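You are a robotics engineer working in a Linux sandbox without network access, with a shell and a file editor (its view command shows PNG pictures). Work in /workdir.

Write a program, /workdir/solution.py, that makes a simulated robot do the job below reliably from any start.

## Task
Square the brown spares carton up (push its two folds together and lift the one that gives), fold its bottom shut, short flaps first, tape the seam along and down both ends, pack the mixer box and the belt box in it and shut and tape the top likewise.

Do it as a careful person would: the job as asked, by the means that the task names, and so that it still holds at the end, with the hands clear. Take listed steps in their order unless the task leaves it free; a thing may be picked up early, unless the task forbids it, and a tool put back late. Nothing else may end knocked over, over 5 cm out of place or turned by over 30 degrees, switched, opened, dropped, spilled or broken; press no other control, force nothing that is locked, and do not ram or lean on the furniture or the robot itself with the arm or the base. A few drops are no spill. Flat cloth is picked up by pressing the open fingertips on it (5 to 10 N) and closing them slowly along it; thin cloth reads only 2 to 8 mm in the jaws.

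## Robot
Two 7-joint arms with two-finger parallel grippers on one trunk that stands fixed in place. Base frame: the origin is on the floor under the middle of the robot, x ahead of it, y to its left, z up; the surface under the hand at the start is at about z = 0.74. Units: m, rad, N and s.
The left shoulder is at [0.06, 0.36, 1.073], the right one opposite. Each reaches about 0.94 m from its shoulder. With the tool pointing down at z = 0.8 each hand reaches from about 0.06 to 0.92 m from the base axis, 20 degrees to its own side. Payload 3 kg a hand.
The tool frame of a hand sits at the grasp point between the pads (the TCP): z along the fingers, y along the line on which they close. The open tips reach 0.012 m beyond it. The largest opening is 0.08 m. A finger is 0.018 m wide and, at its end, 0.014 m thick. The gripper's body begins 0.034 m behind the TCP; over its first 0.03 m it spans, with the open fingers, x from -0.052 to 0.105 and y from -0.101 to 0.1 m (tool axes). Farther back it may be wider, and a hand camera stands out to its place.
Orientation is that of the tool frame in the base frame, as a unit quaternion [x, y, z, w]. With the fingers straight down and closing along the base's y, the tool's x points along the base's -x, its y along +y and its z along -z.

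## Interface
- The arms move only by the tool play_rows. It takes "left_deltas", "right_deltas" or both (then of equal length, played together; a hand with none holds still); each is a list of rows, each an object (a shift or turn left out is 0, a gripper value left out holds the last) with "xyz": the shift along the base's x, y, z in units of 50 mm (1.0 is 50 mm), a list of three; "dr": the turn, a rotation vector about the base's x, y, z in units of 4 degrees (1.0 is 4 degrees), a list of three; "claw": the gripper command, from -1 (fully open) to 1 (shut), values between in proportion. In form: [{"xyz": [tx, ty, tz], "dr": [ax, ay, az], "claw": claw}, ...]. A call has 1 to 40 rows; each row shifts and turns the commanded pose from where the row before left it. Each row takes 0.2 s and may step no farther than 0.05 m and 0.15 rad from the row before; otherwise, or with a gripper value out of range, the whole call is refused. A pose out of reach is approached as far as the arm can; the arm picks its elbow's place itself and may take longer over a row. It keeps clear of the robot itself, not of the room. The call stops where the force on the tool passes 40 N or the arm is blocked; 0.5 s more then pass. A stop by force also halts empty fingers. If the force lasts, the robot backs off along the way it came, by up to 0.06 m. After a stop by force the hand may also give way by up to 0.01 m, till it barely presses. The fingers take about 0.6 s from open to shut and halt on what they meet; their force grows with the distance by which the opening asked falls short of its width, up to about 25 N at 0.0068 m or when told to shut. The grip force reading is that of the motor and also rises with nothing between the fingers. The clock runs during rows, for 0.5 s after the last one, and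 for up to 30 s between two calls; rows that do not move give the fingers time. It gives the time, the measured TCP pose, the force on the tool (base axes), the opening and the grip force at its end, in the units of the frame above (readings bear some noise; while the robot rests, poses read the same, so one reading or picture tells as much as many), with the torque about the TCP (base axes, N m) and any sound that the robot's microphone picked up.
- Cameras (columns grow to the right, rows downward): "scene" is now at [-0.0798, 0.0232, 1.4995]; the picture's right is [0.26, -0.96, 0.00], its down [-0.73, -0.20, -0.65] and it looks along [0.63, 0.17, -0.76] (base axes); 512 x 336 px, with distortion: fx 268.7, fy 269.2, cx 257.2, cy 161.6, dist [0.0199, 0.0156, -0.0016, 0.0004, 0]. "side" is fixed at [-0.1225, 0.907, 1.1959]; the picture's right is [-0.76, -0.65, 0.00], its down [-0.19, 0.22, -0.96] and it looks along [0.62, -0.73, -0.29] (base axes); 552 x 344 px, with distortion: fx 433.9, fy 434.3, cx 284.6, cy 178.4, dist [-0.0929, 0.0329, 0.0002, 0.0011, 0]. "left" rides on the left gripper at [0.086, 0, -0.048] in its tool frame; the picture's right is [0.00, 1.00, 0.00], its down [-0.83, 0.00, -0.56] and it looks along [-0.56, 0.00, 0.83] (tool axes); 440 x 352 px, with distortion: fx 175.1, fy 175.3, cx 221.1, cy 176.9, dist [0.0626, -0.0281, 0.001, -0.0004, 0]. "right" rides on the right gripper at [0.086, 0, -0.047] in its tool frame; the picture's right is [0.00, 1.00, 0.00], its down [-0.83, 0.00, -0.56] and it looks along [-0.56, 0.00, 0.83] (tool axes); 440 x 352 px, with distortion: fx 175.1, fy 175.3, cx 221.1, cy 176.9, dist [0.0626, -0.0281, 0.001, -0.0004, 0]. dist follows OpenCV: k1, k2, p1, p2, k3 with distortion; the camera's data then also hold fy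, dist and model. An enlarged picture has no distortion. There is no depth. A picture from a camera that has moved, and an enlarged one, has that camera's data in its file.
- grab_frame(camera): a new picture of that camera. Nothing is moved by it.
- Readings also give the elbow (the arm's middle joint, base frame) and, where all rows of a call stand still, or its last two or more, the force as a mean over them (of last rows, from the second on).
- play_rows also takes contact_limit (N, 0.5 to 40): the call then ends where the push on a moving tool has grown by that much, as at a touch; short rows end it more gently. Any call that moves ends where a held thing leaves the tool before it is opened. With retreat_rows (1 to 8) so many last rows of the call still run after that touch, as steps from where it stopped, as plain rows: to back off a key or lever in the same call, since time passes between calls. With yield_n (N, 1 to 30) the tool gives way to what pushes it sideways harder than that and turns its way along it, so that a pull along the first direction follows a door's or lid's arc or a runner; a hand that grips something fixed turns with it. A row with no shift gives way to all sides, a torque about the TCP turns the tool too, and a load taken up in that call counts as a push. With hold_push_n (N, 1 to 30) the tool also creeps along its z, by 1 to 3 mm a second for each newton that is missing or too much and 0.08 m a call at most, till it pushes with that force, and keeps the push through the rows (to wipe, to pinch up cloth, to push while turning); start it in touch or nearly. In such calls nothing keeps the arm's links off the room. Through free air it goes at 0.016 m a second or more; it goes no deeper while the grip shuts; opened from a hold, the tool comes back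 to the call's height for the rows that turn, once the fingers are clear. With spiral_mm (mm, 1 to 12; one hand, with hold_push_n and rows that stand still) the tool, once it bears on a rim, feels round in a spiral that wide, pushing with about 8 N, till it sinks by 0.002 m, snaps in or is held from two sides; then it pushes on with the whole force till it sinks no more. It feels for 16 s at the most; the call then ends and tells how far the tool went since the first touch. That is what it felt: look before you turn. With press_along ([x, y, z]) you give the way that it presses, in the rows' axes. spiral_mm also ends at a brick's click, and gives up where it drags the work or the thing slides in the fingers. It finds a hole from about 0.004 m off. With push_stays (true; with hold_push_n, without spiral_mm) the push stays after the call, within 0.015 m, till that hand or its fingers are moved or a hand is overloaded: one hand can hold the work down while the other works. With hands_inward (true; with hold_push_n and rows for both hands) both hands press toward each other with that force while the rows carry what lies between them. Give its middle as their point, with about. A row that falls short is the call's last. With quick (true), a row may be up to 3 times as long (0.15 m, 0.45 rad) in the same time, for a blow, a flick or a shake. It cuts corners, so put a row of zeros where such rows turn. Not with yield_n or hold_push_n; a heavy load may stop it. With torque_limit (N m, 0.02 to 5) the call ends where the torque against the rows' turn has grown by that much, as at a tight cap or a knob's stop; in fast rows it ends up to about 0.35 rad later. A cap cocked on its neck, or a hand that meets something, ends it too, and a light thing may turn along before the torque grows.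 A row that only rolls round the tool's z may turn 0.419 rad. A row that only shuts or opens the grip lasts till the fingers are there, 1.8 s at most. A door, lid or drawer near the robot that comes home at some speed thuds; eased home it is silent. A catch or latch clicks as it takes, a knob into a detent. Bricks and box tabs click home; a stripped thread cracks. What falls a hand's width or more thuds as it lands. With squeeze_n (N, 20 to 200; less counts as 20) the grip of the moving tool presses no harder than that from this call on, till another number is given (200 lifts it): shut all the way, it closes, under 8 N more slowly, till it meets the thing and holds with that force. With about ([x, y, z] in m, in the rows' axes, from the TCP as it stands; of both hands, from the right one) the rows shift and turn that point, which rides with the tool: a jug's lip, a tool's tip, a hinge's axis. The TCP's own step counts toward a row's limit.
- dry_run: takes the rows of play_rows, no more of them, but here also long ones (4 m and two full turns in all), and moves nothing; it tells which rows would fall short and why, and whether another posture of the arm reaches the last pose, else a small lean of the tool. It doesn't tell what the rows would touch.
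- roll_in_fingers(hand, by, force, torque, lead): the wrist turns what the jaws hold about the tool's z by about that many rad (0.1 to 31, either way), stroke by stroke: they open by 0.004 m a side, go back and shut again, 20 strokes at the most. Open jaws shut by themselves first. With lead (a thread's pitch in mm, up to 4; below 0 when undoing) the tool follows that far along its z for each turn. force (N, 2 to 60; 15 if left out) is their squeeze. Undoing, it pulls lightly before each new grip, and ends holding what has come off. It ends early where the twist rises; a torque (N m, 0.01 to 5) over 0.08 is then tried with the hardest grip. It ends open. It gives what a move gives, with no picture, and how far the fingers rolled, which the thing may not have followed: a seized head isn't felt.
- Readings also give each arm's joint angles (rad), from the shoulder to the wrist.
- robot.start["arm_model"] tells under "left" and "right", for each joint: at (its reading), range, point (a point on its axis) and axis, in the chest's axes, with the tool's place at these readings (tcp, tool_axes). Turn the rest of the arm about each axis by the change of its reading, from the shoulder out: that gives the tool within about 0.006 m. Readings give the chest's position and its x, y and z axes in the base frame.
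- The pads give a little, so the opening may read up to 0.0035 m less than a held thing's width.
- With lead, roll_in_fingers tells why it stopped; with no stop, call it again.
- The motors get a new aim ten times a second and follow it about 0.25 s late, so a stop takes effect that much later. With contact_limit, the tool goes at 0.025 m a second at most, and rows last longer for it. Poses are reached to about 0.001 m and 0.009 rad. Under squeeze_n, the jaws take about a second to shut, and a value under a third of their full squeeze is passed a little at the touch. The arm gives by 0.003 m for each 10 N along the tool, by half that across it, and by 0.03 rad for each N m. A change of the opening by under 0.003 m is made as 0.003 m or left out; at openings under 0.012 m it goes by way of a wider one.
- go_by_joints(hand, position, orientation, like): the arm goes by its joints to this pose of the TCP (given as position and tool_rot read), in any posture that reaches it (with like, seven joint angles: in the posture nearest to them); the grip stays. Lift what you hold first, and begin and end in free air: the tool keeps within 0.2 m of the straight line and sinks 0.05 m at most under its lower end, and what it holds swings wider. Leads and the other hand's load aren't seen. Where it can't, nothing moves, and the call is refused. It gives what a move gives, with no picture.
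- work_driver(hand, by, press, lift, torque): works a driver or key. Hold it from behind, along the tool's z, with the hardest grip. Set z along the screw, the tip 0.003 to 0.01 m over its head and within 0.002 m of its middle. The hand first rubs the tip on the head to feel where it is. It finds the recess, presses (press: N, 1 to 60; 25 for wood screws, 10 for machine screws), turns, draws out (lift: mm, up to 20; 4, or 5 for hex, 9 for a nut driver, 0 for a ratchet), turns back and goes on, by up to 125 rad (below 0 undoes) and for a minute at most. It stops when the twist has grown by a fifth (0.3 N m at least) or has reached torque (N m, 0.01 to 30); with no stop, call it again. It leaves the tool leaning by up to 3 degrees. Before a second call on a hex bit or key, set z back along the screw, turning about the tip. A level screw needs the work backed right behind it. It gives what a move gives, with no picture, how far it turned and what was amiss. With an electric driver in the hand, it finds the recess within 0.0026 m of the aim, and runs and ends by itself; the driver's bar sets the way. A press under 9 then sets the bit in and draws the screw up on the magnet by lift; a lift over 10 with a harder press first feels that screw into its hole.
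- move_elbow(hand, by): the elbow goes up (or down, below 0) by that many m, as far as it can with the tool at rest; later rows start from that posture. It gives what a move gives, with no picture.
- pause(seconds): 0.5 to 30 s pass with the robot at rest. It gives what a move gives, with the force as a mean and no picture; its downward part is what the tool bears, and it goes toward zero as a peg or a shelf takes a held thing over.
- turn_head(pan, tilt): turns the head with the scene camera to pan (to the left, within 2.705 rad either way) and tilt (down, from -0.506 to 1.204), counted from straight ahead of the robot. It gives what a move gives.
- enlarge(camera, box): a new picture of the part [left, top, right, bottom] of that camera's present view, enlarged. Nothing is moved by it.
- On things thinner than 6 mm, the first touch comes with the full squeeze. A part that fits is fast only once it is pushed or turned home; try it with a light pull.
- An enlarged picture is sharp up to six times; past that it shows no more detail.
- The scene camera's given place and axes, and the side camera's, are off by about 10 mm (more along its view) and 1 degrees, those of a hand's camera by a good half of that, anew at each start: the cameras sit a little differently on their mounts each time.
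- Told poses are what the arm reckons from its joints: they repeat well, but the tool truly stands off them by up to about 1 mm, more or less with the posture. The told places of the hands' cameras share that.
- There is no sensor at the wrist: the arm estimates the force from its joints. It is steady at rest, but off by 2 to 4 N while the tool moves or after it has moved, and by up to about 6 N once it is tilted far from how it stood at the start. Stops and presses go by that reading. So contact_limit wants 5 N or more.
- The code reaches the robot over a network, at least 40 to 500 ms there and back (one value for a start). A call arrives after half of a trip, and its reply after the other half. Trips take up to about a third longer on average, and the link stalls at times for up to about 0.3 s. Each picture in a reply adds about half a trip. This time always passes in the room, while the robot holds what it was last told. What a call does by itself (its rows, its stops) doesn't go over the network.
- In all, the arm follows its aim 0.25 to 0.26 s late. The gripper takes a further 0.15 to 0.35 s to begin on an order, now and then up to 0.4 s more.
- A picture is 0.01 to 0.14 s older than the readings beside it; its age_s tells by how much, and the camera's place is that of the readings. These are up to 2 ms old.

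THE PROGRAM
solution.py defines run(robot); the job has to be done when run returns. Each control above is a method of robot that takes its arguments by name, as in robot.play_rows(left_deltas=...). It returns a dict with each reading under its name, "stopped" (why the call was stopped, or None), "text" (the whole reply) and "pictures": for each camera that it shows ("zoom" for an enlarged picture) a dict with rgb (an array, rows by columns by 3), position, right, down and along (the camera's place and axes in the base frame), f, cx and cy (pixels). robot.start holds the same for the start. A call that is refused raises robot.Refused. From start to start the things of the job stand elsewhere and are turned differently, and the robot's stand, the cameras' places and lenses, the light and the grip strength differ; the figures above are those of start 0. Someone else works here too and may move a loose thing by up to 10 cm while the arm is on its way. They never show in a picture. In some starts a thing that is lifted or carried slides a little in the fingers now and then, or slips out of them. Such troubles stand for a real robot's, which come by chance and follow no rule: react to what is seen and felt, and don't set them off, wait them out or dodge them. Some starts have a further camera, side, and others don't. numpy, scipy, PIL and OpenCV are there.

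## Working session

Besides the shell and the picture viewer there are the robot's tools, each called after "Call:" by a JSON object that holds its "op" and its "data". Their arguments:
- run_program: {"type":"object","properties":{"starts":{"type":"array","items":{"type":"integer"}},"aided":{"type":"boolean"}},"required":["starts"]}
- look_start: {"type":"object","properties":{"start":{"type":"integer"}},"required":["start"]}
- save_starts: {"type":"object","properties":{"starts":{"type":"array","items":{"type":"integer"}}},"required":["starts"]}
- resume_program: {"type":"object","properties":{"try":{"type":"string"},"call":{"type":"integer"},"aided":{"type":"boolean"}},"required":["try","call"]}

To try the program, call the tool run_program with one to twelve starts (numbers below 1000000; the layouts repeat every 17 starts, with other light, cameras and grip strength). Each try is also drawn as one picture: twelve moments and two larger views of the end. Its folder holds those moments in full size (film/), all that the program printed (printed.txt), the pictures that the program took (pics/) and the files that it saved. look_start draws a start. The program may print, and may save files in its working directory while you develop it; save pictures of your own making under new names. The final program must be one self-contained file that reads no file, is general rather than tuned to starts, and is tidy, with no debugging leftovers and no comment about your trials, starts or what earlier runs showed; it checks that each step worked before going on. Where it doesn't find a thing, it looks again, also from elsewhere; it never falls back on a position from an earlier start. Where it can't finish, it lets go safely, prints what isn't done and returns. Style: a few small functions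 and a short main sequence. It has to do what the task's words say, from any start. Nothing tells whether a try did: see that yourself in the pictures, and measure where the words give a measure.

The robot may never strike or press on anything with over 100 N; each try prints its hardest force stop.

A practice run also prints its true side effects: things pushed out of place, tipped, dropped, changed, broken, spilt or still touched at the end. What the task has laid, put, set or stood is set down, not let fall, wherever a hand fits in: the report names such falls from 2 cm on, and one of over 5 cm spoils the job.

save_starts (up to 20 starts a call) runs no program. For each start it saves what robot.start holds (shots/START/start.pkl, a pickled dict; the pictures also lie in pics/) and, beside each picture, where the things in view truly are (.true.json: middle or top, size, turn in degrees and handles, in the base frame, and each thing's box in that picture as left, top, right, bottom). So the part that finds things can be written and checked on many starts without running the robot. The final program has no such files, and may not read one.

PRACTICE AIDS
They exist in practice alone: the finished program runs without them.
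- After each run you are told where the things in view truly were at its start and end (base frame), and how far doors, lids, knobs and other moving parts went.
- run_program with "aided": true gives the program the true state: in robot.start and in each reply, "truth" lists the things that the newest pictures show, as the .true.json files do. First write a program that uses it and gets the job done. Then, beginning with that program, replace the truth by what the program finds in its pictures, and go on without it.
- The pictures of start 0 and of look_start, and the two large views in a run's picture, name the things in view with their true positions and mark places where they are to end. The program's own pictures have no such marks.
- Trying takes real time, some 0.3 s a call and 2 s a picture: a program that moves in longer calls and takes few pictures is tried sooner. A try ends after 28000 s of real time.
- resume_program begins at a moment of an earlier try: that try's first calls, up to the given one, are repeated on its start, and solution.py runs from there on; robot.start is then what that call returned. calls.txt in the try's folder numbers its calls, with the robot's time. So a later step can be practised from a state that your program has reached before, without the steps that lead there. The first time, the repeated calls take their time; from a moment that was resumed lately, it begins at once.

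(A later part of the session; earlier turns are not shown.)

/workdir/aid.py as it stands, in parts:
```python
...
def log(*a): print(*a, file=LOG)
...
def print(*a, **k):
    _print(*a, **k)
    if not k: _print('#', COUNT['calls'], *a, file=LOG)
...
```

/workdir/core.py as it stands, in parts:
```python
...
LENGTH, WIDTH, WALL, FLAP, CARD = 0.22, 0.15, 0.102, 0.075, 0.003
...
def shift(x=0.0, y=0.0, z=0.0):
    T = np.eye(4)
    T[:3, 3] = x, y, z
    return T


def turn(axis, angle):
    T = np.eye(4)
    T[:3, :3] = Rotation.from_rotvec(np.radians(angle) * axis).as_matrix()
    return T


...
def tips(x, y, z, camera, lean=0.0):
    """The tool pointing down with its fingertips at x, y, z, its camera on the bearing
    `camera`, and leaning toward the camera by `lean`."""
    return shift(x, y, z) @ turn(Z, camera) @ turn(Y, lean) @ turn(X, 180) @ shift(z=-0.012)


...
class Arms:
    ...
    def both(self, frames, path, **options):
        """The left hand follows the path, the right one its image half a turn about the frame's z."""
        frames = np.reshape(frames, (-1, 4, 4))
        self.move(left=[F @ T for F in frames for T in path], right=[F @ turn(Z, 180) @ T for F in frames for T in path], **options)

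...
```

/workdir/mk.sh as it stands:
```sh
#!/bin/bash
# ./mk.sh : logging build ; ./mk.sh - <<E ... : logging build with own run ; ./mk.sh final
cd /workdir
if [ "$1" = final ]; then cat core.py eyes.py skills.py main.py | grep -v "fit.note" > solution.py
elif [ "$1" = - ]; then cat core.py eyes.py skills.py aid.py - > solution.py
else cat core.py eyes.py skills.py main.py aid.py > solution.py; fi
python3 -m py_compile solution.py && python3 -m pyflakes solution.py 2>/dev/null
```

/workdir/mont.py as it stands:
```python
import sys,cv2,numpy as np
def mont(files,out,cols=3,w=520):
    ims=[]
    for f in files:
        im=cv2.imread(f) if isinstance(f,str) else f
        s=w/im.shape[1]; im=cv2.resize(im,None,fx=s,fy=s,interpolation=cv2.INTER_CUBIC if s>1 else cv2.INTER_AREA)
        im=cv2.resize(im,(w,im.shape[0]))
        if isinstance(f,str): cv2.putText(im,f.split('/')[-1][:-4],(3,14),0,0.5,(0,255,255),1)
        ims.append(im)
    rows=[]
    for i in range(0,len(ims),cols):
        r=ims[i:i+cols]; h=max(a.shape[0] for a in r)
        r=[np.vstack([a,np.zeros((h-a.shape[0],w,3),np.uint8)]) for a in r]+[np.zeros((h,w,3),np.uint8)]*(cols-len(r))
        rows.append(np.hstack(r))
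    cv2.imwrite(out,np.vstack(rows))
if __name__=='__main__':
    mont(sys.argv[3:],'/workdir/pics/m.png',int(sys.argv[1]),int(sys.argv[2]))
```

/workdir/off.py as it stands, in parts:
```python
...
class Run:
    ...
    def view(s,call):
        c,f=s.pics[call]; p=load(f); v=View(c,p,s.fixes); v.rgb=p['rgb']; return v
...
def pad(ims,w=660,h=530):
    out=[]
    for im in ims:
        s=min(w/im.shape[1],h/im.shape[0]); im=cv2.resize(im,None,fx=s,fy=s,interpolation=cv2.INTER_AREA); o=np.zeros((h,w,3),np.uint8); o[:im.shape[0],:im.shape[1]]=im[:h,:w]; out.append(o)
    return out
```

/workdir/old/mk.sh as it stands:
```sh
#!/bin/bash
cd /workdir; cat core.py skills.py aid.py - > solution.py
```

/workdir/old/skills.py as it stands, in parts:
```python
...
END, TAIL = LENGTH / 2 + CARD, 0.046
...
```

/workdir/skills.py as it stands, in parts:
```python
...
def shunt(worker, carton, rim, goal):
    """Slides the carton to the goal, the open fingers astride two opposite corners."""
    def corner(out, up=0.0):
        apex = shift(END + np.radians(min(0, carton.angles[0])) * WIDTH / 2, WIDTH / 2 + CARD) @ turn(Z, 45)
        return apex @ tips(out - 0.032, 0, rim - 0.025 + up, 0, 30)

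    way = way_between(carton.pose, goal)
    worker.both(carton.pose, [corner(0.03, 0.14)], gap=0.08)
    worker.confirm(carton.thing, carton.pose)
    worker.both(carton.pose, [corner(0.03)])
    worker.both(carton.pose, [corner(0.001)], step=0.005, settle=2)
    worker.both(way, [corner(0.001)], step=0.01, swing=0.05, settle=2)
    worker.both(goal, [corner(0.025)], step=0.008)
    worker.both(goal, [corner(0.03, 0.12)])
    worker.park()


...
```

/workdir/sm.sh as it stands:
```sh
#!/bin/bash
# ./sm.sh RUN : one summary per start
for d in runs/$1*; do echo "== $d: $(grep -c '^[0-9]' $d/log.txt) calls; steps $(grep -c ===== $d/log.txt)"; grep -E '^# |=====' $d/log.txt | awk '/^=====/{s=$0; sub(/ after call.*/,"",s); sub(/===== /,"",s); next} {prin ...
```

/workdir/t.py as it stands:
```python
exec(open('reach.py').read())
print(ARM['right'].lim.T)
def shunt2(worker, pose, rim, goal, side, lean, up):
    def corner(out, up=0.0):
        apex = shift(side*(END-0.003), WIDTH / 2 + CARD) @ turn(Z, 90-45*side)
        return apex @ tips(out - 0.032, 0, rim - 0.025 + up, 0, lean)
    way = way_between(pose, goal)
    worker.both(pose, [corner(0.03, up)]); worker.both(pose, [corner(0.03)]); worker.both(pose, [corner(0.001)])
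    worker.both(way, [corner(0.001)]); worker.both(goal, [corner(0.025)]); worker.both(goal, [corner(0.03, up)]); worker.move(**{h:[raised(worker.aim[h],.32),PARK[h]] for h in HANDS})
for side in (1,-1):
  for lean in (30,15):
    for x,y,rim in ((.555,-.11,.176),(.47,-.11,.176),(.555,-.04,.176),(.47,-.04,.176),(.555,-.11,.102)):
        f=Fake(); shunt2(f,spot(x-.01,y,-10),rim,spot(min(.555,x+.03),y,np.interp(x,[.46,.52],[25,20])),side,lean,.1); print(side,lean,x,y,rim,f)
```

```bash
cd /workdir; python3 - <<'E'
s=open('t.py').read()
s=s.replace("for side in (1,-1)","for side in (-1,)").replace("for lean in (30,15)","for lean in (18,22)").replace("rim - 0.025 + up","rim - 0.018 + up").replace("(.555,-.11,.102))","(.555,-.11,.102),(.46,-.04,.102),(.46,-.11,.102),(.43,-.06,.176),(.62,-.11,.176))")
exec(s)
E
```

```text
[[-2.86234 -1.72788 -2.86234  0.5     -2.86234 -0.57596 -3.64774]
 [ 2.86234  1.72788  2.86234  3.03687  2.86234  3.12414  2.07694]]
-1 18 0.555 -0.11 0.176  0.57 j4 m2   0.68 j4 m7  d0.22 m4 low0.27
-1 18 0.47 -0.11 0.176  0.38 j4 m2   0.68 j4 m7  d0.21 m4 low0.27
-1 18 0.555 -0.04 0.176  0.44 j4 m2   0.67 j4 m7  d0.24 m4 low0.27
-1 18 0.47 -0.04 0.176  0.23 j4 m2   0.68 j4 m7  d0.23 m4 low0.27
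-1 18 0.555 -0.11 0.102  0.57 j4 m1   0.68 j4 m7  d0.23 m4 low0.20
-1 18 0.46 -0.04 0.102 -0.14 j1 m7   0.68 j4 m7  d0.24 m4 low0.20
-1 18 0.46 -0.11 0.102  0.36 j4 m1   0.68 j4 m7  d0.22 m7 low0.20
-1 18 0.43 -0.06 0.176  0.19 j4 m2   0.68 j4 m7  d0.23 m4 low0.27
-1 18 0.62 -0.11 0.176  0.71 j4 m5   0.68 j4 m7  d0.22 m4 low0.27
-1 22 0.555 -0.11 0.176  0.53 j4 m2   0.68 j4 m7  d0.24 m4 low0.27
-1 22 0.47 -0.11 0.176  0.34 j4 m2   0.68 j4 m7  d0.23 m4 low0.27
-1 22 0.555 -0.04 0.176  0.42 j4 m2   0.57 j4 m7  d0.26 m4 low0.27
-1 22 0.47 -0.04 0.176  0.22 j4 m2   0.68 j4 m7  d0.25 m4 low0.27
-1 22 0.555 -0.11 0.102  0.50 j6 m2   0.68 j4 m7  d0.24 m7 low0.20
-1 22 0.46 -0.04 0.102 -0.63 j6 m7   0.68 j4 m7  d0.18 m7 low0.20
-1 22 0.46 -0.11 0.102 -0.14 j1 m7   0.68 j4 m7  d0.23 m7 low0.20
-1 22 0.43 -0.06 0.176  0.17 j4 m2   0.68 j4 m7  d0.25 m4 low0.27
-1 22 0.62 -0.11 0.176  0.67 j4 m5   0.68 j4 m7  d0.24 m4 low0.27
```

```bash
cd /workdir; python3 - <<'E'
s=open('skills.py').read()
s=s.replace('''        apex = shift(END + np.radians(min(0, carton.angles[0])) * WIDTH / 2, WIDTH / 2 + CARD) @ turn(Z, 45)
        return apex @ tips(out - 0.032, 0, rim - 0.025 + up, 0, 30)
''','''        return shift(0.003 - END, WIDTH / 2 + CARD) @ turn(Z, 135) @ tips(out - 0.0315, 0, rim - 0.015 + up, 0, 20)
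''').replace("[corner(0.03, 0.14)], gap=0.08)","[corner(0.03, 0.12)], gap=0.08)").replace("worker.both(goal, [corner(0.03, 0.12)])","worker.both(goal, [corner(0.025, 0.1)])")
open('skills.py','w').write(s)
E
./mk.sh; nproc
```

```text
2
```

Call:
{"op": "run_program", "data": {"starts": [51,52,53,54,55,56,57,58], "aided": true}}

```text
start 51: the program ran to its end; ended at 1055 s after 431 calls; force stops 0; side effects: none; picture: runs/069_start51/film.png
truly, at the start (base frame, m): brown spares carton middle [0.586, -0.001, 0.742], turned -15.0 degrees; mixer box middle [0.657, 0.243, 0.759], turned -178.0 degrees; brown spares carton inside top [0.575, -0.044, 0.818], turned -15.0 degrees; belt box middle [0.441, 0.292, 0.757], turned 155.0 degrees; brown spares carton back bottom flap middle [0.708, -0.126, 0.751], turned to 0.0 degrees (shut 90.0, open 0.0); brown spares carton front bottom flap middle [0.564, -0.087, 0.742], turned to 0.0 degrees (shut 90.0, open 0.0); red tape gun middle [0.54, -0.276, 0.769], turned 8.0 degrees; brown spares carton left bottom flap middle [0.531, -0.074, 0.748], turned to 0.0 degrees (shut 90.0, open 0.0); brown spares carton back wall middle [0.731, -0.04, 0.751], turned to 178.0 degrees (shut 90.0, open 0.0); brown spares carton left wall middle [0.553, 0.008, 0.748], turned to 2.0 degrees (shut 90.0, open 0.0); brown spares carton back top flap middle [0.754, 0.046, 0.751], turned to 0.0 degrees (shut 90.0, open 0.0); brown spares carton front top flap middle [0.609, 0.085, 0.742], turned to 0.0 degrees (shut 90.0, open 0.0); brown spares carton left top flap middle [0.574, 0.09, 0.748], turned to 0.0 degrees (shut 90.0, open 0.0); brown spares carton right top flap middle [0.787, 0.033, 0.744],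 turned to -0.0 degrees (shut 90.0, open 0.0); invoice binder middle [0.99, 0.48, 0.865], turned -90.0 degrees
truly, at the end (base frame, m): brown spares carton middle [0.584, -0.127, 0.792], turned -160.0 degrees; mixer box middle [0.554, -0.057, 0.762], turned 110.0 degrees; brown spares carton inside top [0.558, -0.055, 0.748], turned -160.0 degrees; belt box middle [0.553, -0.056, 0.798], turned 110.0 degrees; brown spares carton back top flap middle [0.539, -0.021, 0.843], turned to 90.3 degrees (shut 90.0, open 0.0); red tape gun middle [0.536, -0.282, 0.769], turned 11.0 degrees; brown spares carton back wall middle [0.526, 0.015, 0.792], turned to 92.5 degrees (shut 90.0, open 0.0); brown spares carton left top flap middle [0.625, -0.032, 0.838], turned to 91.2 degrees (shut 90.0, open 0.0); brown spares carton right top flap middle [0.485, -0.08, 0.839], turned to 90.7 degrees (shut 90.0, open 0.0); brown spares carton front top flap middle [0.571, -0.091, 0.843], turned to 90.3 degrees (shut 90.0, open 0.0); brown spares carton left wall middle [0.66, -0.018, 0.792], turned to 87.5 degrees (shut 90.0, open 0.0); brown spares carton back bottom flap middle [0.539, -0.021, 0.742], turned to 90.0 degrees (shut 90.0, open 0.0)
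truly, parts that move: brown spares carton back bottom flap turns from 90 (shut) to 0 (open) degrees: 0 at the start, -2.1 to 90.3 on the way, 90 at the end; brown spares carton front bottom flap turns from 90 (shut) to 0 (open) degrees: 0 at the start, 0 to 90.3 on the way, 90 at the end; brown spares carton left bottom flap turns from 90 (shut) to 0 (open) degrees: 0 at the start, 0 to 151.9 on the way, 89.7 at the end; brown spares carton back wall turns from 90 (shut) to 0 (open) degrees: 178 at the start, 45 to 178 on the way, 92.5 at the end; brown spares carton left wall turns from 90 (shut) to 0 (open) degrees: 2 at the start, 2 to 135 on the way, 87.5 at the end; brown spares carton back top flap turns from 90 (shut) to 0 (open) degrees: 0 at the start, -105 to 90.4 on the way, 90.3 at the end; brown spares carton front top flap turns from 90 (shut) to 0 (open) degrees: 0 at the start, -106.8 to 90.4 on the way, 90.3 at the end; brown spares carton left top flap turns from 90 (shut) to 0 (open) degrees: 0 at the start, -2.5 to 153.5 on the way, 91.2 at the end
Trouble: stopped in row 6 (left hand): the held thing left the tool; the commanded pose is now the measured one
Trouble: the grip missed
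The carton is packed, shut and taped.

start 52: the program ran to its end; ended at 1924 s after 842 calls; force stops 0; side effects: none; picture: runs/069_start52/film.png
truly, at the start (base frame, m): brown spares carton middle [0.585, -0.035, 0.742], turned -90.0 degrees; mixer box middle [0.559, 0.243, 0.759], turned 63.0 degrees; brown spares carton inside top [0.54, -0.035, 0.818], turned -90.0 degrees; belt box middle [0.736, 0.246, 0.757], turned 80.0 degrees; brown spares carton back wall middle [0.585, -0.185, 0.751], turned to 178.0 degrees (shut 90.0, open 0.0); brown spares carton back top flap middle [0.674, -0.185, 0.751], turned to 0.0 degrees (shut 90.0, open 0.0); brown spares carton back bottom flap middle [0.496, -0.185, 0.751], turned to 0.0 degrees (shut 90.0, open 0.0); brown spares carton front top flap middle [0.674, -0.035, 0.742], turned to 0.0 degrees (shut 90.0, open 0.0); brown spares carton left wall middle [0.585, 0.0, 0.748], turned to 2.0 degrees (shut 90.0, open 0.0); red tape gun middle [0.619, -0.436, 0.769], turned 10.0 degrees; brown spares carton left top flap middle [0.67, 0.0, 0.748], turned to 0.0 degrees (shut 90.0, open 0.0); brown spares carton front bottom flap middle [0.496, -0.035, 0.742], turned to 0.0 degrees (shut 90.0, open 0.0); brown spares carton left bottom flap middle [0.5, 0.0, 0.748], turned to 0.0 degrees (shut 90.0, open 0.0)
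truly, at the end (base frame, m): brown spares carton middle [0.583, -0.18, 0.792], turned -159.0 degrees; mixer box middle [0.554, -0.107, 0.762], turned 110.0 degrees; brown spares carton inside top [0.556, -0.108, 0.748], turned -159.0 degrees; belt box middle [0.553, -0.108, 0.798], turned 110.0 degrees; red tape gun middle [0.497, -0.414, 0.769], turned -48.0 degrees; brown spares carton front top flap middle [0.57, -0.144, 0.843], turned to 90.3 degrees (shut 90.0, open 0.0); brown spares carton right top flap middle [0.484, -0.134, 0.839], turned to 90.0 degrees (shut 90.0, open 0.0); brown spares carton back top flap middle [0.537, -0.074, 0.843], turned to 90.3 degrees (shut 90.0, open 0.0); brown spares carton back wall middle [0.523, -0.039, 0.792], turned to 92.5 degrees (shut 90.0, open 0.0); brown spares carton right wall middle [0.449, -0.149, 0.792], turned to 87.5 degrees (shut 90.0, open 0.0); brown spares carton left top flap middle [0.623, -0.085, 0.839], turned to 90.0 degrees (shut 90.0, open 0.0)
truly, parts that move: brown spares carton back wall turns from 90 (shut) to 0 (open) degrees: 178 at the start, 45.1 to 178 on the way, 92.5 at the end; brown spares carton back top flap turns from 90 (shut) to 0 (open) degrees: 0 at the start, -105.7 to 90.3 on the way, 90.3 at the end; brown spares carton back bottom flap turns from 90 (shut) to 0 (open) degrees: 0 at the start, -2 to 90.3 on the way, 90 at the end; brown spares carton front top flap turns from 90 (shut) to 0 (open) degrees: 0 at the start, -105 to 90.3 on the way, 90.3 at the end; brown spares carton left wall turns from 90 (shut) to 0 (open) degrees: 2 at the start, 2 to 134.9 on the way, 87.5 at the end; brown spares carton left top flap turns from 90 (shut) to 0 (open) degrees: 0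 at the start, -3.1 to 149.3 on the way, 90 at the end; brown spares carton front bottom flap turns from 90 (shut) to 0 (open) degrees: 0 at the start, 0 to 90.3 on the way, 90 at the end; brown spares carton left bottom flap turns from 90 (shut) to 0 (open) degrees: 0 at the start, 0 to 153.8 on the way, 89.7 at the end
Trouble: the gun is not in the hand
Cut short: stopped in row 15 (right hand): the held thing left the tool; the commanded pose is now the measured one
Not done (it keeps failing): tape the top.

start 53: the program ran to its end; ended at 1106 s after 426 calls; force stops 0; side effects: none; picture: runs/069_start53/film.png
truly, at the start (base frame, m): brown spares carton middle [0.646, 0.01, 0.742], turned -83.0 degrees; mixer box middle [0.466, 0.143, 0.759], turned 94.0 degrees; brown spares carton inside top [0.602, 0.004, 0.818], turned -83.0 degrees; belt box middle [0.589, 0.247, 0.757], turned 57.0 degrees; brown spares carton left bottom flap middle [0.558, 0.035, 0.748], turned to 0.0 degrees (shut 90.0, open 0.0); brown spares carton back bottom flap middle [0.575, -0.15, 0.751], turned to 0.0 degrees (shut 90.0, open 0.0); brown spares carton left wall middle [0.642, 0.045, 0.748], turned to 2.0 degrees (shut 90.0, open 0.0); brown spares carton right bottom flap middle [0.583, -0.184, 0.744], turned to -0.0 degrees (shut 90.0, open 0.0); brown spares carton back wall middle [0.663, -0.139, 0.751], turned to 178.0 degrees (shut 90.0, open 0.0); brown spares carton front bottom flap middle [0.558, -0.001, 0.742], turned to 0.0 degrees (shut 90.0, open 0.0); brown spares carton right wall middle [0.667, -0.174, 0.744], turned to 2.0 degrees (shut 90.0, open 0.0); brown spares carton left top flap middle [0.726, 0.054, 0.748],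 turned to 0.0 degrees (shut 90.0, open 0.0); red tape gun middle [0.666, -0.377, 0.769], turned 24.0 degrees; brown spares carton front top flap middle [0.734, 0.02, 0.742], turned to 0.0 degrees (shut 90.0, open 0.0); brown spares carton back top flap middle [0.752, -0.129, 0.751], turned to 0.0 degrees (shut 90.0, open 0.0); brown spares carton right top flap middle [0.752, -0.164, 0.744], turned to -0.0 degrees (shut 90.0, open 0.0)
truly, at the end (base frame, m): brown spares carton middle [0.582, -0.178, 0.792], turned -160.0 degrees; mixer box middle [0.554, -0.106, 0.762], turned 109.0 degrees; brown spares carton inside top [0.556, -0.106, 0.748], turned -160.0 degrees; belt box middle [0.555, -0.107, 0.798], turned 109.0 degrees; red tape gun middle [0.674, -0.373, 0.769], turned 24.0 degrees; brown spares carton front top flap middle [0.569, -0.143, 0.843], turned to 90.3 degrees (shut 90.0, open 0.0); brown spares carton right top flap middle [0.483, -0.131, 0.839], turned to 90.6 degrees (shut 90.0, open 0.0); brown spares carton back top flap middle [0.537, -0.072, 0.843], turned to 90.3 degrees (shut 90.0, open 0.0); brown spares carton back wall middle [0.524, -0.036, 0.792], turned to 92.5 degrees (shut 90.0, open 0.0); brown spares carton right wall middle [0.448, -0.145, 0.792], turned to 87.5 degrees (shut 90.0, open 0.0); brown spares carton left top flap middle [0.623, -0.084, 0.839], turned to 90.6 degrees (shut 90.0, open 0.0)
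truly, parts that move: brown spares carton left bottom flap turns from 90 (shut) to 0 (open) degrees: 0 at the start, 0 to 150.8 on the way, 89.7 at the end; brown spares carton back bottom flap turns from 90 (shut) to 0 (open) degrees: 0 at the start, -2 to 90.3 on the way, 90 at the end; brown spares carton left wall turns from 90 (shut) to 0 (open) degrees: 2 at the start, 2 to 134.2 on the way, 87.5 at the end; brown spares carton right bottom flap turns from 90 (shut) to 0 (open) degrees: -0 at the start, -0 to 152.8 on the way, 89.7 at the end; brown spares carton back wall turns from 90 (shut) to 0 (open) degrees: 178 at the start, 45.8 to 178 on the way, 92.5 at the end; brown spares carton front bottom flap turns from 90 (shut) to 0 (open) degrees: 0 at the start, 0 to 90.3 on the way, 90 at the end; brown spares carton right wall turns from 90 (shut) to 0 (open) degrees: 2 at the start, 2 to 134.2 on the way, 87.5 at the end; brown spares carton left top flap turns from 90 (shut) to 0 (open) degrees: 0 at the start, -3.3 to 152.3 on the way, 90.6 at the end
Trouble: the fingers met the mixer box
Trouble: the gun is not in the hand
The carton is packed, shut and taped.

start 54: the program ran to its end; ended at 926 s after 430 calls; force stops 0; side effects: none; picture: runs/069_start54/film.png
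truly, at the start (base frame, m): brown spares carton middle [0.571, -0.13, 0.742], turned -109.0 degrees; mixer box middle [0.491, 0.123, 0.759], turned 168.0 degrees; brown spares carton inside top [0.529, -0.115, 0.818], turned -109.0 degrees; belt box middle [0.689, 0.076, 0.757], turned 16.0 degrees; brown spares carton back wall middle [0.521, -0.271, 0.751], turned to 178.0 degrees (shut 90.0, open 0.0); brown spares carton back top flap middle [0.605, -0.301, 0.751], turned to 0.0 degrees (shut 90.0, open 0.0); brown spares carton back bottom flap middle [0.437, -0.242, 0.751], turned to 0.0 degrees (shut 90.0, open 0.0); brown spares carton front top flap middle [0.655, -0.159, 0.742], turned to 0.0 degrees (shut 90.0, open 0.0); brown spares carton left wall middle [0.582, -0.097, 0.748], turned to 2.0 degrees (shut 90.0, open 0.0); brown spares carton front bottom flap middle [0.487, -0.101, 0.742], turned to 0.0 degrees (shut 90.0, open 0.0); brown spares carton left top flap middle [0.662, -0.125, 0.748], turned to 0.0 degrees (shut 90.0, open 0.0); brown spares carton left bottom flap middle [0.502, -0.069, 0.748], turned to 0.0 degrees (shut 90.0, open 0.0); red tape gun middle [0.572, -0.569, 0.769], turned 22.0 degrees
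truly, at the end (base frame, m): brown spares carton middle [0.587, -0.181, 0.792], turned -159.0 degrees; mixer box middle [0.557, -0.11, 0.762], turned 111.0 degrees; brown spares carton inside top [0.559, -0.11, 0.748], turned -159.0 degrees; belt box middle [0.556, -0.11, 0.798], turned -69.0 degrees; red tape gun middle [0.578, -0.569, 0.769], turned 21.0 degrees; brown spares carton front top flap middle [0.573, -0.146, 0.843], turned to 90.3 degrees (shut 90.0, open 0.0); brown spares carton right top flap middle [0.486, -0.136, 0.839], turned to 90.0 degrees (shut 90.0, open 0.0); brown spares carton back top flap middle [0.539, -0.076, 0.843], turned to 90.3 degrees (shut 90.0, open 0.0); brown spares carton back wall middle [0.525, -0.04, 0.792], turned to 92.5 degrees (shut 90.0, open 0.0); brown spares carton right wall middle [0.451, -0.152, 0.792], turned to 87.5 degrees (shut 90.0, open 0.0); brown spares carton left top flap middle [0.625, -0.085, 0.839], turned to 90.9 degrees (shut 90.0, open 0.0)
truly, parts that move: brown spares carton back wall turns from 90 (shut) to 0 (open) degrees: 178 at the start, 45 to 178 on the way, 92.5 at the end; brown spares carton back top flap turns from 90 (shut) to 0 (open) degrees: 0 at the start, -106 to 90.3 on the way, 90.3 at the end; brown spares carton back bottom flap turns from 90 (shut) to 0 (open) degrees: 0 at the start, -2 to 90.3 on the way, 90 at the end; brown spares carton front top flap turns from 90 (shut) to 0 (open) degrees: 0 at the start, -105.8 to 90.3 on the way, 90.3 at the end; brown spares carton left wall turns from 90 (shut) to 0 (open) degrees: 2 at the start, 2 to 135 on the way, 87.5 at the end; brown spares carton front bottom flap turns from 90 (shut) to 0 (open) degrees: 0 at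 the start, 0 to 90.4 on the way, 90 at the end; brown spares carton left top flap turns from 90 (shut) to 0 (open) degrees: 0 at the start, -3.5 to 153.3 on the way, 90.9 at the end; brown spares carton left bottom flap turns from 90 (shut) to 0 (open) degrees: 0 at the start, 0 to 153.4 on the way, 89.7 at the end
Trouble: the mixer box is not where it was
Trouble: stopped in row 15 (right hand): the held thing left the tool; the commanded pose is now the measured one
The carton is packed, shut and taped.

start 55: the program ran to its end; ended at 869 s after 377 calls; force stops 0; side effects: none; picture: runs/069_start55/film.png
truly, at the start (base frame, m): brown spares carton middle [0.598, -0.133, 0.742], turned -72.0 degrees; mixer box middle [0.596, 0.202, 0.759], turned 153.0 degrees; brown spares carton inside top [0.556, -0.147, 0.818], turned -72.0 degrees; belt box middle [0.501, 0.07, 0.757], turned 49.0 degrees; brown spares carton back wall middle [0.646, -0.275, 0.751], turned to 178.0 degrees (shut 90.0, open 0.0); brown spares carton back bottom flap middle [0.561, -0.303, 0.751], turned to 0.0 degrees (shut 90.0, open 0.0); brown spares carton right wall middle [0.657, -0.309, 0.744], turned to 2.0 degrees (shut 90.0, open 0.0); brown spares carton back top flap middle [0.73, -0.247, 0.751], turned to 0.0 degrees (shut 90.0, open 0.0); brown spares carton right bottom flap middle [0.576, -0.335, 0.744], turned to -0.0 degrees (shut 90.0, open 0.0); brown spares carton right top flap middle [0.737, -0.282, 0.744], turned to -0.0 degrees (shut 90.0, open 0.0); brown spares carton front bottom flap middle [0.514, -0.161, 0.742], turned to 0.0 degrees (shut 90.0, open 0.0); brown spares carton left wall middle [0.587, -0.099, 0.748],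 turned to 2.0 degrees (shut 90.0, open 0.0); brown spares carton front top flap middle [0.683, -0.105, 0.742], turned to 0.0 degrees (shut 90.0, open 0.0); brown spares carton left bottom flap middle [0.507, -0.126, 0.748], turned to 0.0 degrees (shut 90.0, open 0.0); brown spares carton left top flap middle [0.668, -0.073, 0.748], turned to 0.0 degrees (shut 90.0, open 0.0); red tape gun middle [0.622, -0.508, 0.769], turned -9.0 degrees
truly, at the end (base frame, m): brown spares carton middle [0.585, -0.18, 0.792], turned -159.0 degrees; mixer box middle [0.554, -0.11, 0.762], turned 111.0 degrees; brown spares carton inside top [0.558, -0.109, 0.748], turned -159.0 degrees; belt box middle [0.555, -0.111, 0.798], turned 111.0 degrees; red tape gun middle [0.625, -0.51, 0.769], turned -10.0 degrees; brown spares carton front top flap middle [0.571, -0.145, 0.843], turned to 90.3 degrees (shut 90.0, open 0.0); brown spares carton right top flap middle [0.485, -0.135, 0.839], turned to 90.3 degrees (shut 90.0, open 0.0); brown spares carton back top flap middle [0.538, -0.075, 0.843], turned to 90.3 degrees (shut 90.0, open 0.0); brown spares carton back wall middle [0.524, -0.039, 0.792], turned to 92.5 degrees (shut 90.0, open 0.0); brown spares carton right wall middle [0.45, -0.15, 0.792], turned to 87.5 degrees (shut 90.0, open 0.0); brown spares carton left top flap middle [0.624, -0.085, 0.839], turned to 90.3 degrees (shut 90.0, open 0.0)
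truly, parts that move: brown spares carton back wall turns from 90 (shut) to 0 (open) degrees: 178 at the start, 45 to 178 on the way, 92.5 at the end; brown spares carton back bottom flap turns from 90 (shut) to 0 (open) degrees: 0 at the start, -2 to 90.3 on the way, 90 at the end; brown spares carton right wall turns from 90 (shut) to 0 (open) degrees: 2 at the start, 2 to 135 on the way, 87.5 at the end; brown spares carton back top flap turns from 90 (shut) to 0 (open) degrees: 0 at the start, -105.4 to 90.3 on the way, 90.3 at the end; brown spares carton right bottom flap turns from 90 (shut) to 0 (open) degrees: -0 at the start, -0 to 150.6 on the way, 89.7 at the end; brown spares carton right top flap turns from 90 (shut) to 0 (open) degrees: -0 at the start, -0 to 152.4 on the way, 90.3 at the end; brown spares carton front bottom flap turns from 90 (shut) to 0 (open) degrees: 0 at the start, 0 to 90.3 on the way, 90 at the end; brown spares carton left wall turns from 90 (shut) to 0 (open) degrees: 2 at the start, 2 to 135 on the way, 87.5 at the end
The carton is packed, shut and taped.

start 56: the program ran to its end; ended at 882 s after 378 calls; force stops 0; side effects: none; picture: runs/069_start56/film.png
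truly, at the start (base frame, m): brown spares carton middle [0.67, -0.103, 0.742], turned -73.0 degrees; mixer box middle [0.697, 0.177, 0.759], turned -11.0 degrees; brown spares carton inside top [0.627, -0.116, 0.818], turned -73.0 degrees; belt box middle [0.55, 0.224, 0.757], turned -42.0 degrees; brown spares carton back bottom flap middle [0.63, -0.273, 0.751], turned to 0.0 degrees (shut 90.0, open 0.0); brown spares carton right bottom flap middle [0.644, -0.305, 0.744], turned to -0.0 degrees (shut 90.0, open 0.0); brown spares carton back wall middle [0.714, -0.246, 0.751], turned to 178.0 degrees (shut 90.0, open 0.0); brown spares carton front bottom flap middle [0.585, -0.129, 0.742], turned to 0.0 degrees (shut 90.0, open 0.0); red tape gun middle [0.604, -0.45, 0.769], turned 0.0 degrees; brown spares carton left bottom flap middle [0.578, -0.095, 0.748], turned to 0.0 degrees (shut 90.0, open 0.0); brown spares carton back top flap middle [0.799, -0.22, 0.751], turned to 0.0 degrees (shut 90.0, open 0.0); brown spares carton left wall middle [0.659, -0.069, 0.748], turned to 2.0 degrees (shut 90.0, open 0.0); brown spares carton left top flap middle [0.741, -0.044, 0.748], turned to 0.0 degrees (shut 90.0, open 0.0); brown spares carton front top flap middle [0.755, -0.077, 0.742], turned to 0.0 degrees (shut 90.0, open 0.0); invoice binder middle [1.04, 0.38, 0.865], turned -90.0 degrees
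truly, at the end (base frame, m): brown spares carton middle [0.583, -0.18, 0.792], turned -159.0 degrees; mixer box middle [0.554, -0.109, 0.762], turned -69.0 degrees; brown spares carton inside top [0.556, -0.108, 0.748], turned -159.0 degrees; belt box middle [0.554, -0.107, 0.798], turned -70.0 degrees; red tape gun middle [0.608, -0.448, 0.769], turned 0.0 degrees; brown spares carton front top flap middle [0.57, -0.144, 0.843], turned to 90.3 degrees (shut 90.0, open 0.0); brown spares carton right top flap middle [0.483, -0.134, 0.839], turned to 90.0 degrees (shut 90.0, open 0.0); brown spares carton back top flap middle [0.536, -0.074, 0.843], turned to 90.3 degrees (shut 90.0, open 0.0); brown spares carton back wall middle [0.523, -0.038, 0.792], turned to 92.5 degrees (shut 90.0, open 0.0); brown spares carton right wall middle [0.448, -0.149, 0.792], turned to 87.5 degrees (shut 90.0, open 0.0); brown spares carton left top flap middle [0.622, -0.084, 0.839], turned to 90.0 degrees (shut 90.0, open 0.0)
truly, parts that move: brown spares carton back bottom flap turns from 90 (shut) to 0 (open) degrees: 0 at the start, -2 to 90.3 on the way, 90 at the end; brown spares carton right bottom flap turns from 90 (shut) to 0 (open) degrees: -0 at the start, -0 to 154.2 on the way, 89.7 at the end; brown spares carton back wall turns from 90 (shut) to 0 (open) degrees: 178 at the start, 45 to 178 on the way, 92.5 at the end; brown spares carton front bottom flap turns from 90 (shut) to 0 (open) degrees: 0 at the start, 0 to 90.3 on the way, 90 at the end; brown spares carton left bottom flap turns from 90 (shut) to 0 (open) degrees: 0 at the start, 0 to 150.4 on the way, 89.7 at the end; brown spares carton back top flap turns from 90 (shut) to 0 (open) degrees: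 0 at the start, -105.7 to 90.3 on the way, 90.3 at the end; brown spares carton left wall turns from 90 (shut) to 0 (open) degrees: 2 at the start, 2 to 135 on the way, 87.5 at the end; brown spares carton left top flap turns from 90 (shut) to 0 (open) degrees: 0 at the start, -3.6 to 150.7 on the way, 90 at the end
The carton is packed, shut and taped.

start 57: the program ran to its end; ended at 767 s after 366 calls; force stops 0; side effects: none; picture: runs/069_start57/film.png
truly, at the start (base frame, m): brown spares carton middle [0.585, -0.135, 0.742], turned -90.0 degrees; mixer box middle [0.672, 0.179, 0.759], turned 172.0 degrees; brown spares carton inside top [0.54, -0.135, 0.818], turned -90.0 degrees; belt box middle [0.48, 0.047, 0.757], turned 154.0 degrees; brown spares carton back bottom flap middle [0.496, -0.285, 0.751], turned to 0.0 degrees (shut 90.0, open 0.0); brown spares carton right bottom flap middle [0.5, -0.32, 0.744], turned to -0.0 degrees (shut 90.0, open 0.0); brown spares carton back wall middle [0.585, -0.285, 0.751], turned to 178.0 degrees (shut 90.0, open 0.0); brown spares carton right wall middle [0.585, -0.32, 0.744], turned to 2.0 degrees (shut 90.0, open 0.0); brown spares carton front bottom flap middle [0.496, -0.135, 0.742], turned to 0.0 degrees (shut 90.0, open 0.0); brown spares carton back top flap middle [0.674, -0.285, 0.751], turned to 0.0 degrees (shut 90.0, open 0.0); brown spares carton right top flap middle [0.67, -0.32, 0.744], turned to -0.0 degrees (shut 90.0, open 0.0); brown spares carton left bottom flap middle [0.5, -0.1, 0.748], turned to 0.0 degrees (shut 90.0, open 0.0); brown spares carton left wall middle [0.585, -0.1, 0.748], turned to 2.0 degrees (shut 90.0, open 0.0); brown spares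 carton front top flap middle [0.674, -0.135, 0.742], turned to 0.0 degrees (shut 90.0, open 0.0); brown spares carton left top flap middle [0.67, -0.1, 0.748], turned to 0.0 degrees (shut 90.0, open 0.0); red tape gun middle [0.619, -0.536, 0.769], turned 10.0 degrees
truly, at the end (base frame, m): brown spares carton middle [0.58, -0.185, 0.866], turned 20.0 degrees; mixer box middle [0.672, 0.179, 0.759], turned 172.0 degrees; brown spares carton inside top [0.553, -0.113, 0.911], turned 20.0 degrees; belt box middle [0.48, 0.241, 0.757], turned 90.0 degrees; brown spares carton front bottom flap middle [0.567, -0.149, 0.917], turned to 90.3 degrees (shut 90.0, open 0.0); brown spares carton left bottom flap middle [0.488, -0.139, 0.913], turned to 90.7 degrees (shut 90.0, open 0.0); brown spares carton back wall middle [0.532, -0.039, 0.866], turned to 92.6 degrees (shut 90.0, open 0.0); brown spares carton back bottom flap middle [0.546, -0.074, 0.917], turned to 90.2 degrees (shut 90.0, open 0.0); brown spares carton left wall middle [0.451, -0.15, 0.866], turned to 87.4 degrees (shut 90.0, open 0.0); red tape gun middle [0.489, -0.639, 0.769], turned 24.0 degrees; brown spares carton right bottom flap middle [0.625, -0.085, 0.913], turned to 90.0 degrees (shut 90.0, open 0.0); brown spares carton front top flap middle [0.579, -0.184, 0.778], turned to 1.5 degrees (shut 90.0, open 0.0); brown spares carton right wall middle [0.661, -0.073, 0.866], turned to 87.4 degrees (shut 90.0, open 0.0); brown spares carton back top flap middle [0.532, -0.038, 0.778], turned to -0.8 degrees (shut 90.0, open 0.0); brown spares carton left top flap middle [0.451, -0.15, 0.782], turned to -0.0 degrees (shut 90.0, open 0.0)
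truly, parts that move: brown spares carton back bottom flap turns from 90 (shut) to 0 (open) degrees: 0 at the start, -2 to 90.3 on the way, 90.2 at the end; brown spares carton right bottom flap turns from 90 (shut) to 0 (open) degrees: -0 at the start, -0 to 151.8 on the way, 90 at the end; brown spares carton back wall turns from 90 (shut) to 0 (open) degrees: 178 at the start, 45 to 178 on the way, 92.6 at the end; brown spares carton right wall turns from 90 (shut) to 0 (open) degrees: 2 at the start, 2 to 135 on the way, 87.4 at the end; brown spares carton front bottom flap turns from 90 (shut) to 0 (open) degrees: 0 at the start, 0 to 90.3 on the way, 90.3 at the end; brown spares carton back top flap turns from 90 (shut) to 0 (open) degrees: 0 at the start, -1.6 to 0.6 on the way, -0.8 at the end; brown spares carton right top flap turns from 90 (shut) to 0 (open) degrees: -0 at the start, -0 to -0 on the way, -0 at the end; brown spares carton left bottom flap turns from 90 (shut) to 0 (open) degrees: 0 at the start, 0 to 153.1 on the way, 90.7 at the end
Trouble: stopped in row 20 (right hand): the held thing left the tool; the commanded pose is now the measured one
Trouble: the gun has slid in the fingers
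Cut short: stopped in row 18 (right hand): the held thing left the tool; the commanded pose is now the measured one
Trouble: the tape gun is not to be seen
Not done (it keeps failing): tape the bottom; lay it on its end; stand it upright; spread the long flaps; pack the mixer box; pack the belt box; fold the top's short flaps; fold the top's long flaps; tape the top.

start 58: the program ran to its end; ended at 1184 s after 454 calls; force stops 0; side effects: none; picture: runs/069_start58/film.png
truly, at the start (base frame, m): brown spares carton middle [0.531, -0.117, 0.742], turned -73.0 degrees; mixer box middle [0.404, 0.101, 0.759], turned -134.0 degrees; brown spares carton inside top [0.488, -0.13, 0.818], turned -73.0 degrees; belt box middle [0.589, 0.101, 0.757], turned 107.0 degrees; brown spares carton back wall middle [0.575, -0.26, 0.751], turned to 178.0 degrees (shut 90.0, open 0.0); brown spares carton back bottom flap middle [0.49, -0.286, 0.751], turned to 0.0 degrees (shut 90.0, open 0.0); brown spares carton right wall middle [0.586, -0.294, 0.744], turned to 2.0 degrees (shut 90.0, open 0.0); brown spares carton back top flap middle [0.66, -0.234, 0.751], turned to 0.0 degrees (shut 90.0, open 0.0); brown spares carton right bottom flap middle [0.505, -0.319, 0.744], turned to -0.0 degrees (shut 90.0, open 0.0); brown spares carton front bottom flap middle [0.446, -0.143, 0.742], turned to 0.0 degrees (shut 90.0, open 0.0); brown spares carton left wall middle [0.521, -0.083, 0.748], turned to 2.0 degrees (shut 90.0, open 0.0); brown spares carton front top flap middle [0.616, -0.09, 0.742], turned to 0.0 degrees (shut 90.0, open 0.0); brown spares carton left bottom flap middle [0.44, -0.108, 0.748], turned to 0.0 degrees (shut 90.0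, open 0.0); brown spares carton left top flap middle [0.602, -0.058, 0.748], turned to 0.0 degrees (shut 90.0, open 0.0); leaflet middle [0.895, -0.226, 0.873], turned -104.0 degrees; red tape gun middle [0.5, -0.583, 0.769], turned 20.0 degrees
truly, at the end (base frame, m): brown spares carton middle [0.578, -0.185, 0.866], turned 21.0 degrees; mixer box middle [0.401, 0.242, 0.759], turned -90.0 degrees; brown spares carton inside top [0.551, -0.113, 0.911], turned 21.0 degrees; belt box middle [0.581, 0.244, 0.757], turned 90.0 degrees; brown spares carton front bottom flap middle [0.565, -0.149, 0.917], turned to 90.3 degrees (shut 90.0, open 0.0); brown spares carton left bottom flap middle [0.486, -0.14, 0.913], turned to 90.0 degrees (shut 90.0, open 0.0); red tape gun middle [0.501, -0.583, 0.769], turned 20.0 degrees; brown spares carton back wall middle [0.53, -0.039, 0.866], turned to 92.6 degrees (shut 90.0, open 0.0); brown spares carton back bottom flap middle [0.543, -0.075, 0.917], turned to 90.2 degrees (shut 90.0, open 0.0); brown spares carton left wall middle [0.449, -0.152, 0.866], turned to 87.4 degrees (shut 90.0, open 0.0); brown spares carton right bottom flap middle [0.622, -0.084, 0.913], turned to 90.6 degrees (shut 90.0, open 0.0); brown spares carton front top flap middle [0.578, -0.184, 0.778], turned to 1.8 degrees (shut 90.0, open 0.0); brown spares carton right wall middle [0.658, -0.072, 0.866], turned to 87.4 degrees (shut 90.0, open 0.0); brown spares carton back top flap middle [0.529, -0.038, 0.778], turned to -1.2 degrees (shut 90.0, open 0.0); brown spares carton left top flap middle [0.449, -0.152, 0.782], turned to -0.0 degrees (shut 90.0, open 0.0)
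truly, parts that move: brown spares carton back wall turns from 90 (shut) to 0 (open) degrees: 178 at the start, 45.2 to 178 on the way, 92.6 at the end; brown spares carton back bottom flap turns from 90 (shut) to 0 (open) degrees: 0 at the start, -2 to 90.3 on the way, 90.2 at the end; brown spares carton right wall turns from 90 (shut) to 0 (open) degrees: 2 at the start, 2 to 134.8 on the way, 87.4 at the end; brown spares carton back top flap turns from 90 (shut) to 0 (open) degrees: 0 at the start, -1.8 to 0.7 on the way, -1.2 at the end; brown spares carton right bottom flap turns from 90 (shut) to 0 (open) degrees: -0 at the start, -0 to 152.6 on the way, 90.6 at the end; brown spares carton front bottom flap turns from 90 (shut) to 0 (open) degrees: 0 at the start, 0 to 90.3 on the way, 90.3 at the end; brown spares carton left wall turns from 90 (shut) to 0 (open) degrees: 2 at the start, 2 to 134.8 on the way, 87.4 at the end; brown spares carton front top flap turns from 90 (shut) to 0 (open) degrees: 0 at the start, 0 to 2.6 on the way, 1.8 at the end
Not done (it keeps failing): tape the bottom; lay it on its end; stand it upright; spread the long flaps; pack the mixer box; pack the belt box; fold the top's short flaps; fold the top's long flaps; tape the top.
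```

```bash
cd /workdir; ./sm.sh 069 10
```

```text
== runs/069_start51: 431 calls; steps 13
  [pack the mixer box] # 257 Trouble: stopped in row 6 (left hand): the held thing left the tool; the commanded pose is now the measured one
  [pack the belt box] # 298 Trouble: the grip missed
  [tape the top] # 431 The carton is packed, shut and taped.
== runs/069_start52: 842 calls; steps 13
  [tape the bottom] # 238 Trouble: the gun is not in the hand
  [tape the top] # 820 Cut short: stopped in row 15 (right hand): the held thing left the tool; the commanded pose is now the measured one
  [tape the top] # 842 Not done (it keeps failing): tape the top.
== runs/069_start53: 426 calls; steps 13
  [pack the mixer box] # 244 Trouble: the fingers met the mixer box
  [tape the top] # 356 Trouble: the gun is not in the hand
  [tape the top] # 426 The carton is packed, shut and taped.
== runs/069_start54: 430 calls; steps 13
  [pack the mixer box] # 254 Trouble: the mixer box is not where it was
  [tape the top] # 364 Trouble: stopped in row 15 (right hand): the held thing left the tool; the commanded pose is now the measured one
  [tape the top] # 430 The carton is packed, shut and taped.
== runs/069_start55: 377 calls; steps 13
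  [tape the top] # 377 The carton is packed, shut and taped.
== runs/069_start56: 378 calls; steps 13
  [tape the top] # 378 The carton is packed, shut and taped.
== runs/069_start57: 366 calls; steps 5
  [tape the bottom] # 196 Trouble: stopped in row 20 (right hand): the held thing left the tool; the commanded pose is now the measured one
  [tape the bottom] # 221 Trouble: the gun has slid in the fingers
  [tape the bottom] # 323 Cut short: stopped in row 18 (right hand): the held thing left the tool; the commanded pose is now the measured one
  [tape the bottom] # 343 Trouble: the tape gun is not to be seen
  [tape the bottom] # 366 Not done (it keeps failing): tape the bottom; lay it on its end; stand it upright; spread the long flaps; pack the mixer box; pack the belt box;
== runs/069_start58: 454 calls; steps 5
  [tape the bottom] # 454 Not done (it keeps failing): tape the bottom; lay it on its end; stand it upright; spread the long flaps; pack the mixer box; pack the belt box;
```

```bash
cd /workdir; for s in 51 52 53 54 55 56 57 58; do echo "$s: $(grep -E 'mark|=====.*tape' runs/069_start$s/log.txt | sed -E "s/.*mark \['scene', 'left', 'right'\] tape/; T/; s/.*mark \['scene'\] tape/N/; s/.*mark \['left'\] tape/F/; s/.*mark .*(teal|purple)/\1/; s/===== (.*) after.*/[\1]/" | tr '\n' ' ')"; done
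```

```text
51: [tape the bottom] ; T 1.0 N 1.0 F 1.0 teal 0.0 teal 0.17 purple 0.0 purple 0.4 [tape the top] ; T 1.0 N 1.0 F 1.0 
52: [tape the bottom] ; T 1.0 N 0.0 ; T 1.0 N 0.0 ; T 1.0 N 0.0 ; T 1.0 N 0.0 ; T 1.0 N 0.73 F 1.0 teal 0.11 purple 0.37 [tape the top] ; T 1.0 N 0.0 ; T 1.0 N 0.0 ; T 1.0 N 0.01 ; T 1.0 N 0.0 ; T 1.0 N 0.0 ; T 1.0 N 0.0 
53: [tape the bottom] ; T 1.0 N 1.0 F 1.0 teal 0.0 teal 0.2 purple 0.38 [tape the top] ; T 1.0 N 1.0 F 1.0 
54: [tape the bottom] ; T 1.0 N 1.0 F 1.0 teal 0.0 teal 0.14 purple 0.35 [tape the top] ; T 1.0 N 1.0 F 1.0 
55: [tape the bottom] ; T 1.0 N 1.0 F 1.0 teal 0.17 purple 0.41 [tape the top] ; T 1.0 N 1.0 F 1.0 
56: [tape the bottom] ; T 1.0 N 1.0 F 1.0 teal 0.16 purple 0.38 [tape the top] ; T 1.0 N 1.0 F 1.0 
57: [tape the bottom] ; T 1.0 N 0.0 ; T 1.0 N 0.0 ; T 1.0 N 0.0 
58: [tape the bottom] ; T 1.0 N 0.01 ; T 1.0 N 0.0 ; T 1.0 N 0.0 ; T 1.0 N 0.0 ; T 1.0 N 0.02 ; T 1.0 N 0.0 
```

```bash
cd /workdir; python3 - <<'E'
from off import *
ims=[]
for s,k in ((52,0),(52,-1),(57,0),(58,0),(55,0),(55,-1)):
    r=Run('069_start%d'%s); L=r.log.split('\n')
    i=[i for i,l in enumerate(L) if "mark ['scene'] tape" in l][k]
    c=[int(l.split()[0]) for l in L[:i] if 'pic scene' in l][-1]
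    v=r.view(c); ims.append(np.ascontiguousarray(v.rgb[...,::-1])); print(s,c)
mont(pad(ims,440,400),'pics/m.png',3,440)
E
```

```text
52 173
52 829
57 183
58 194
55 184
55 370
```

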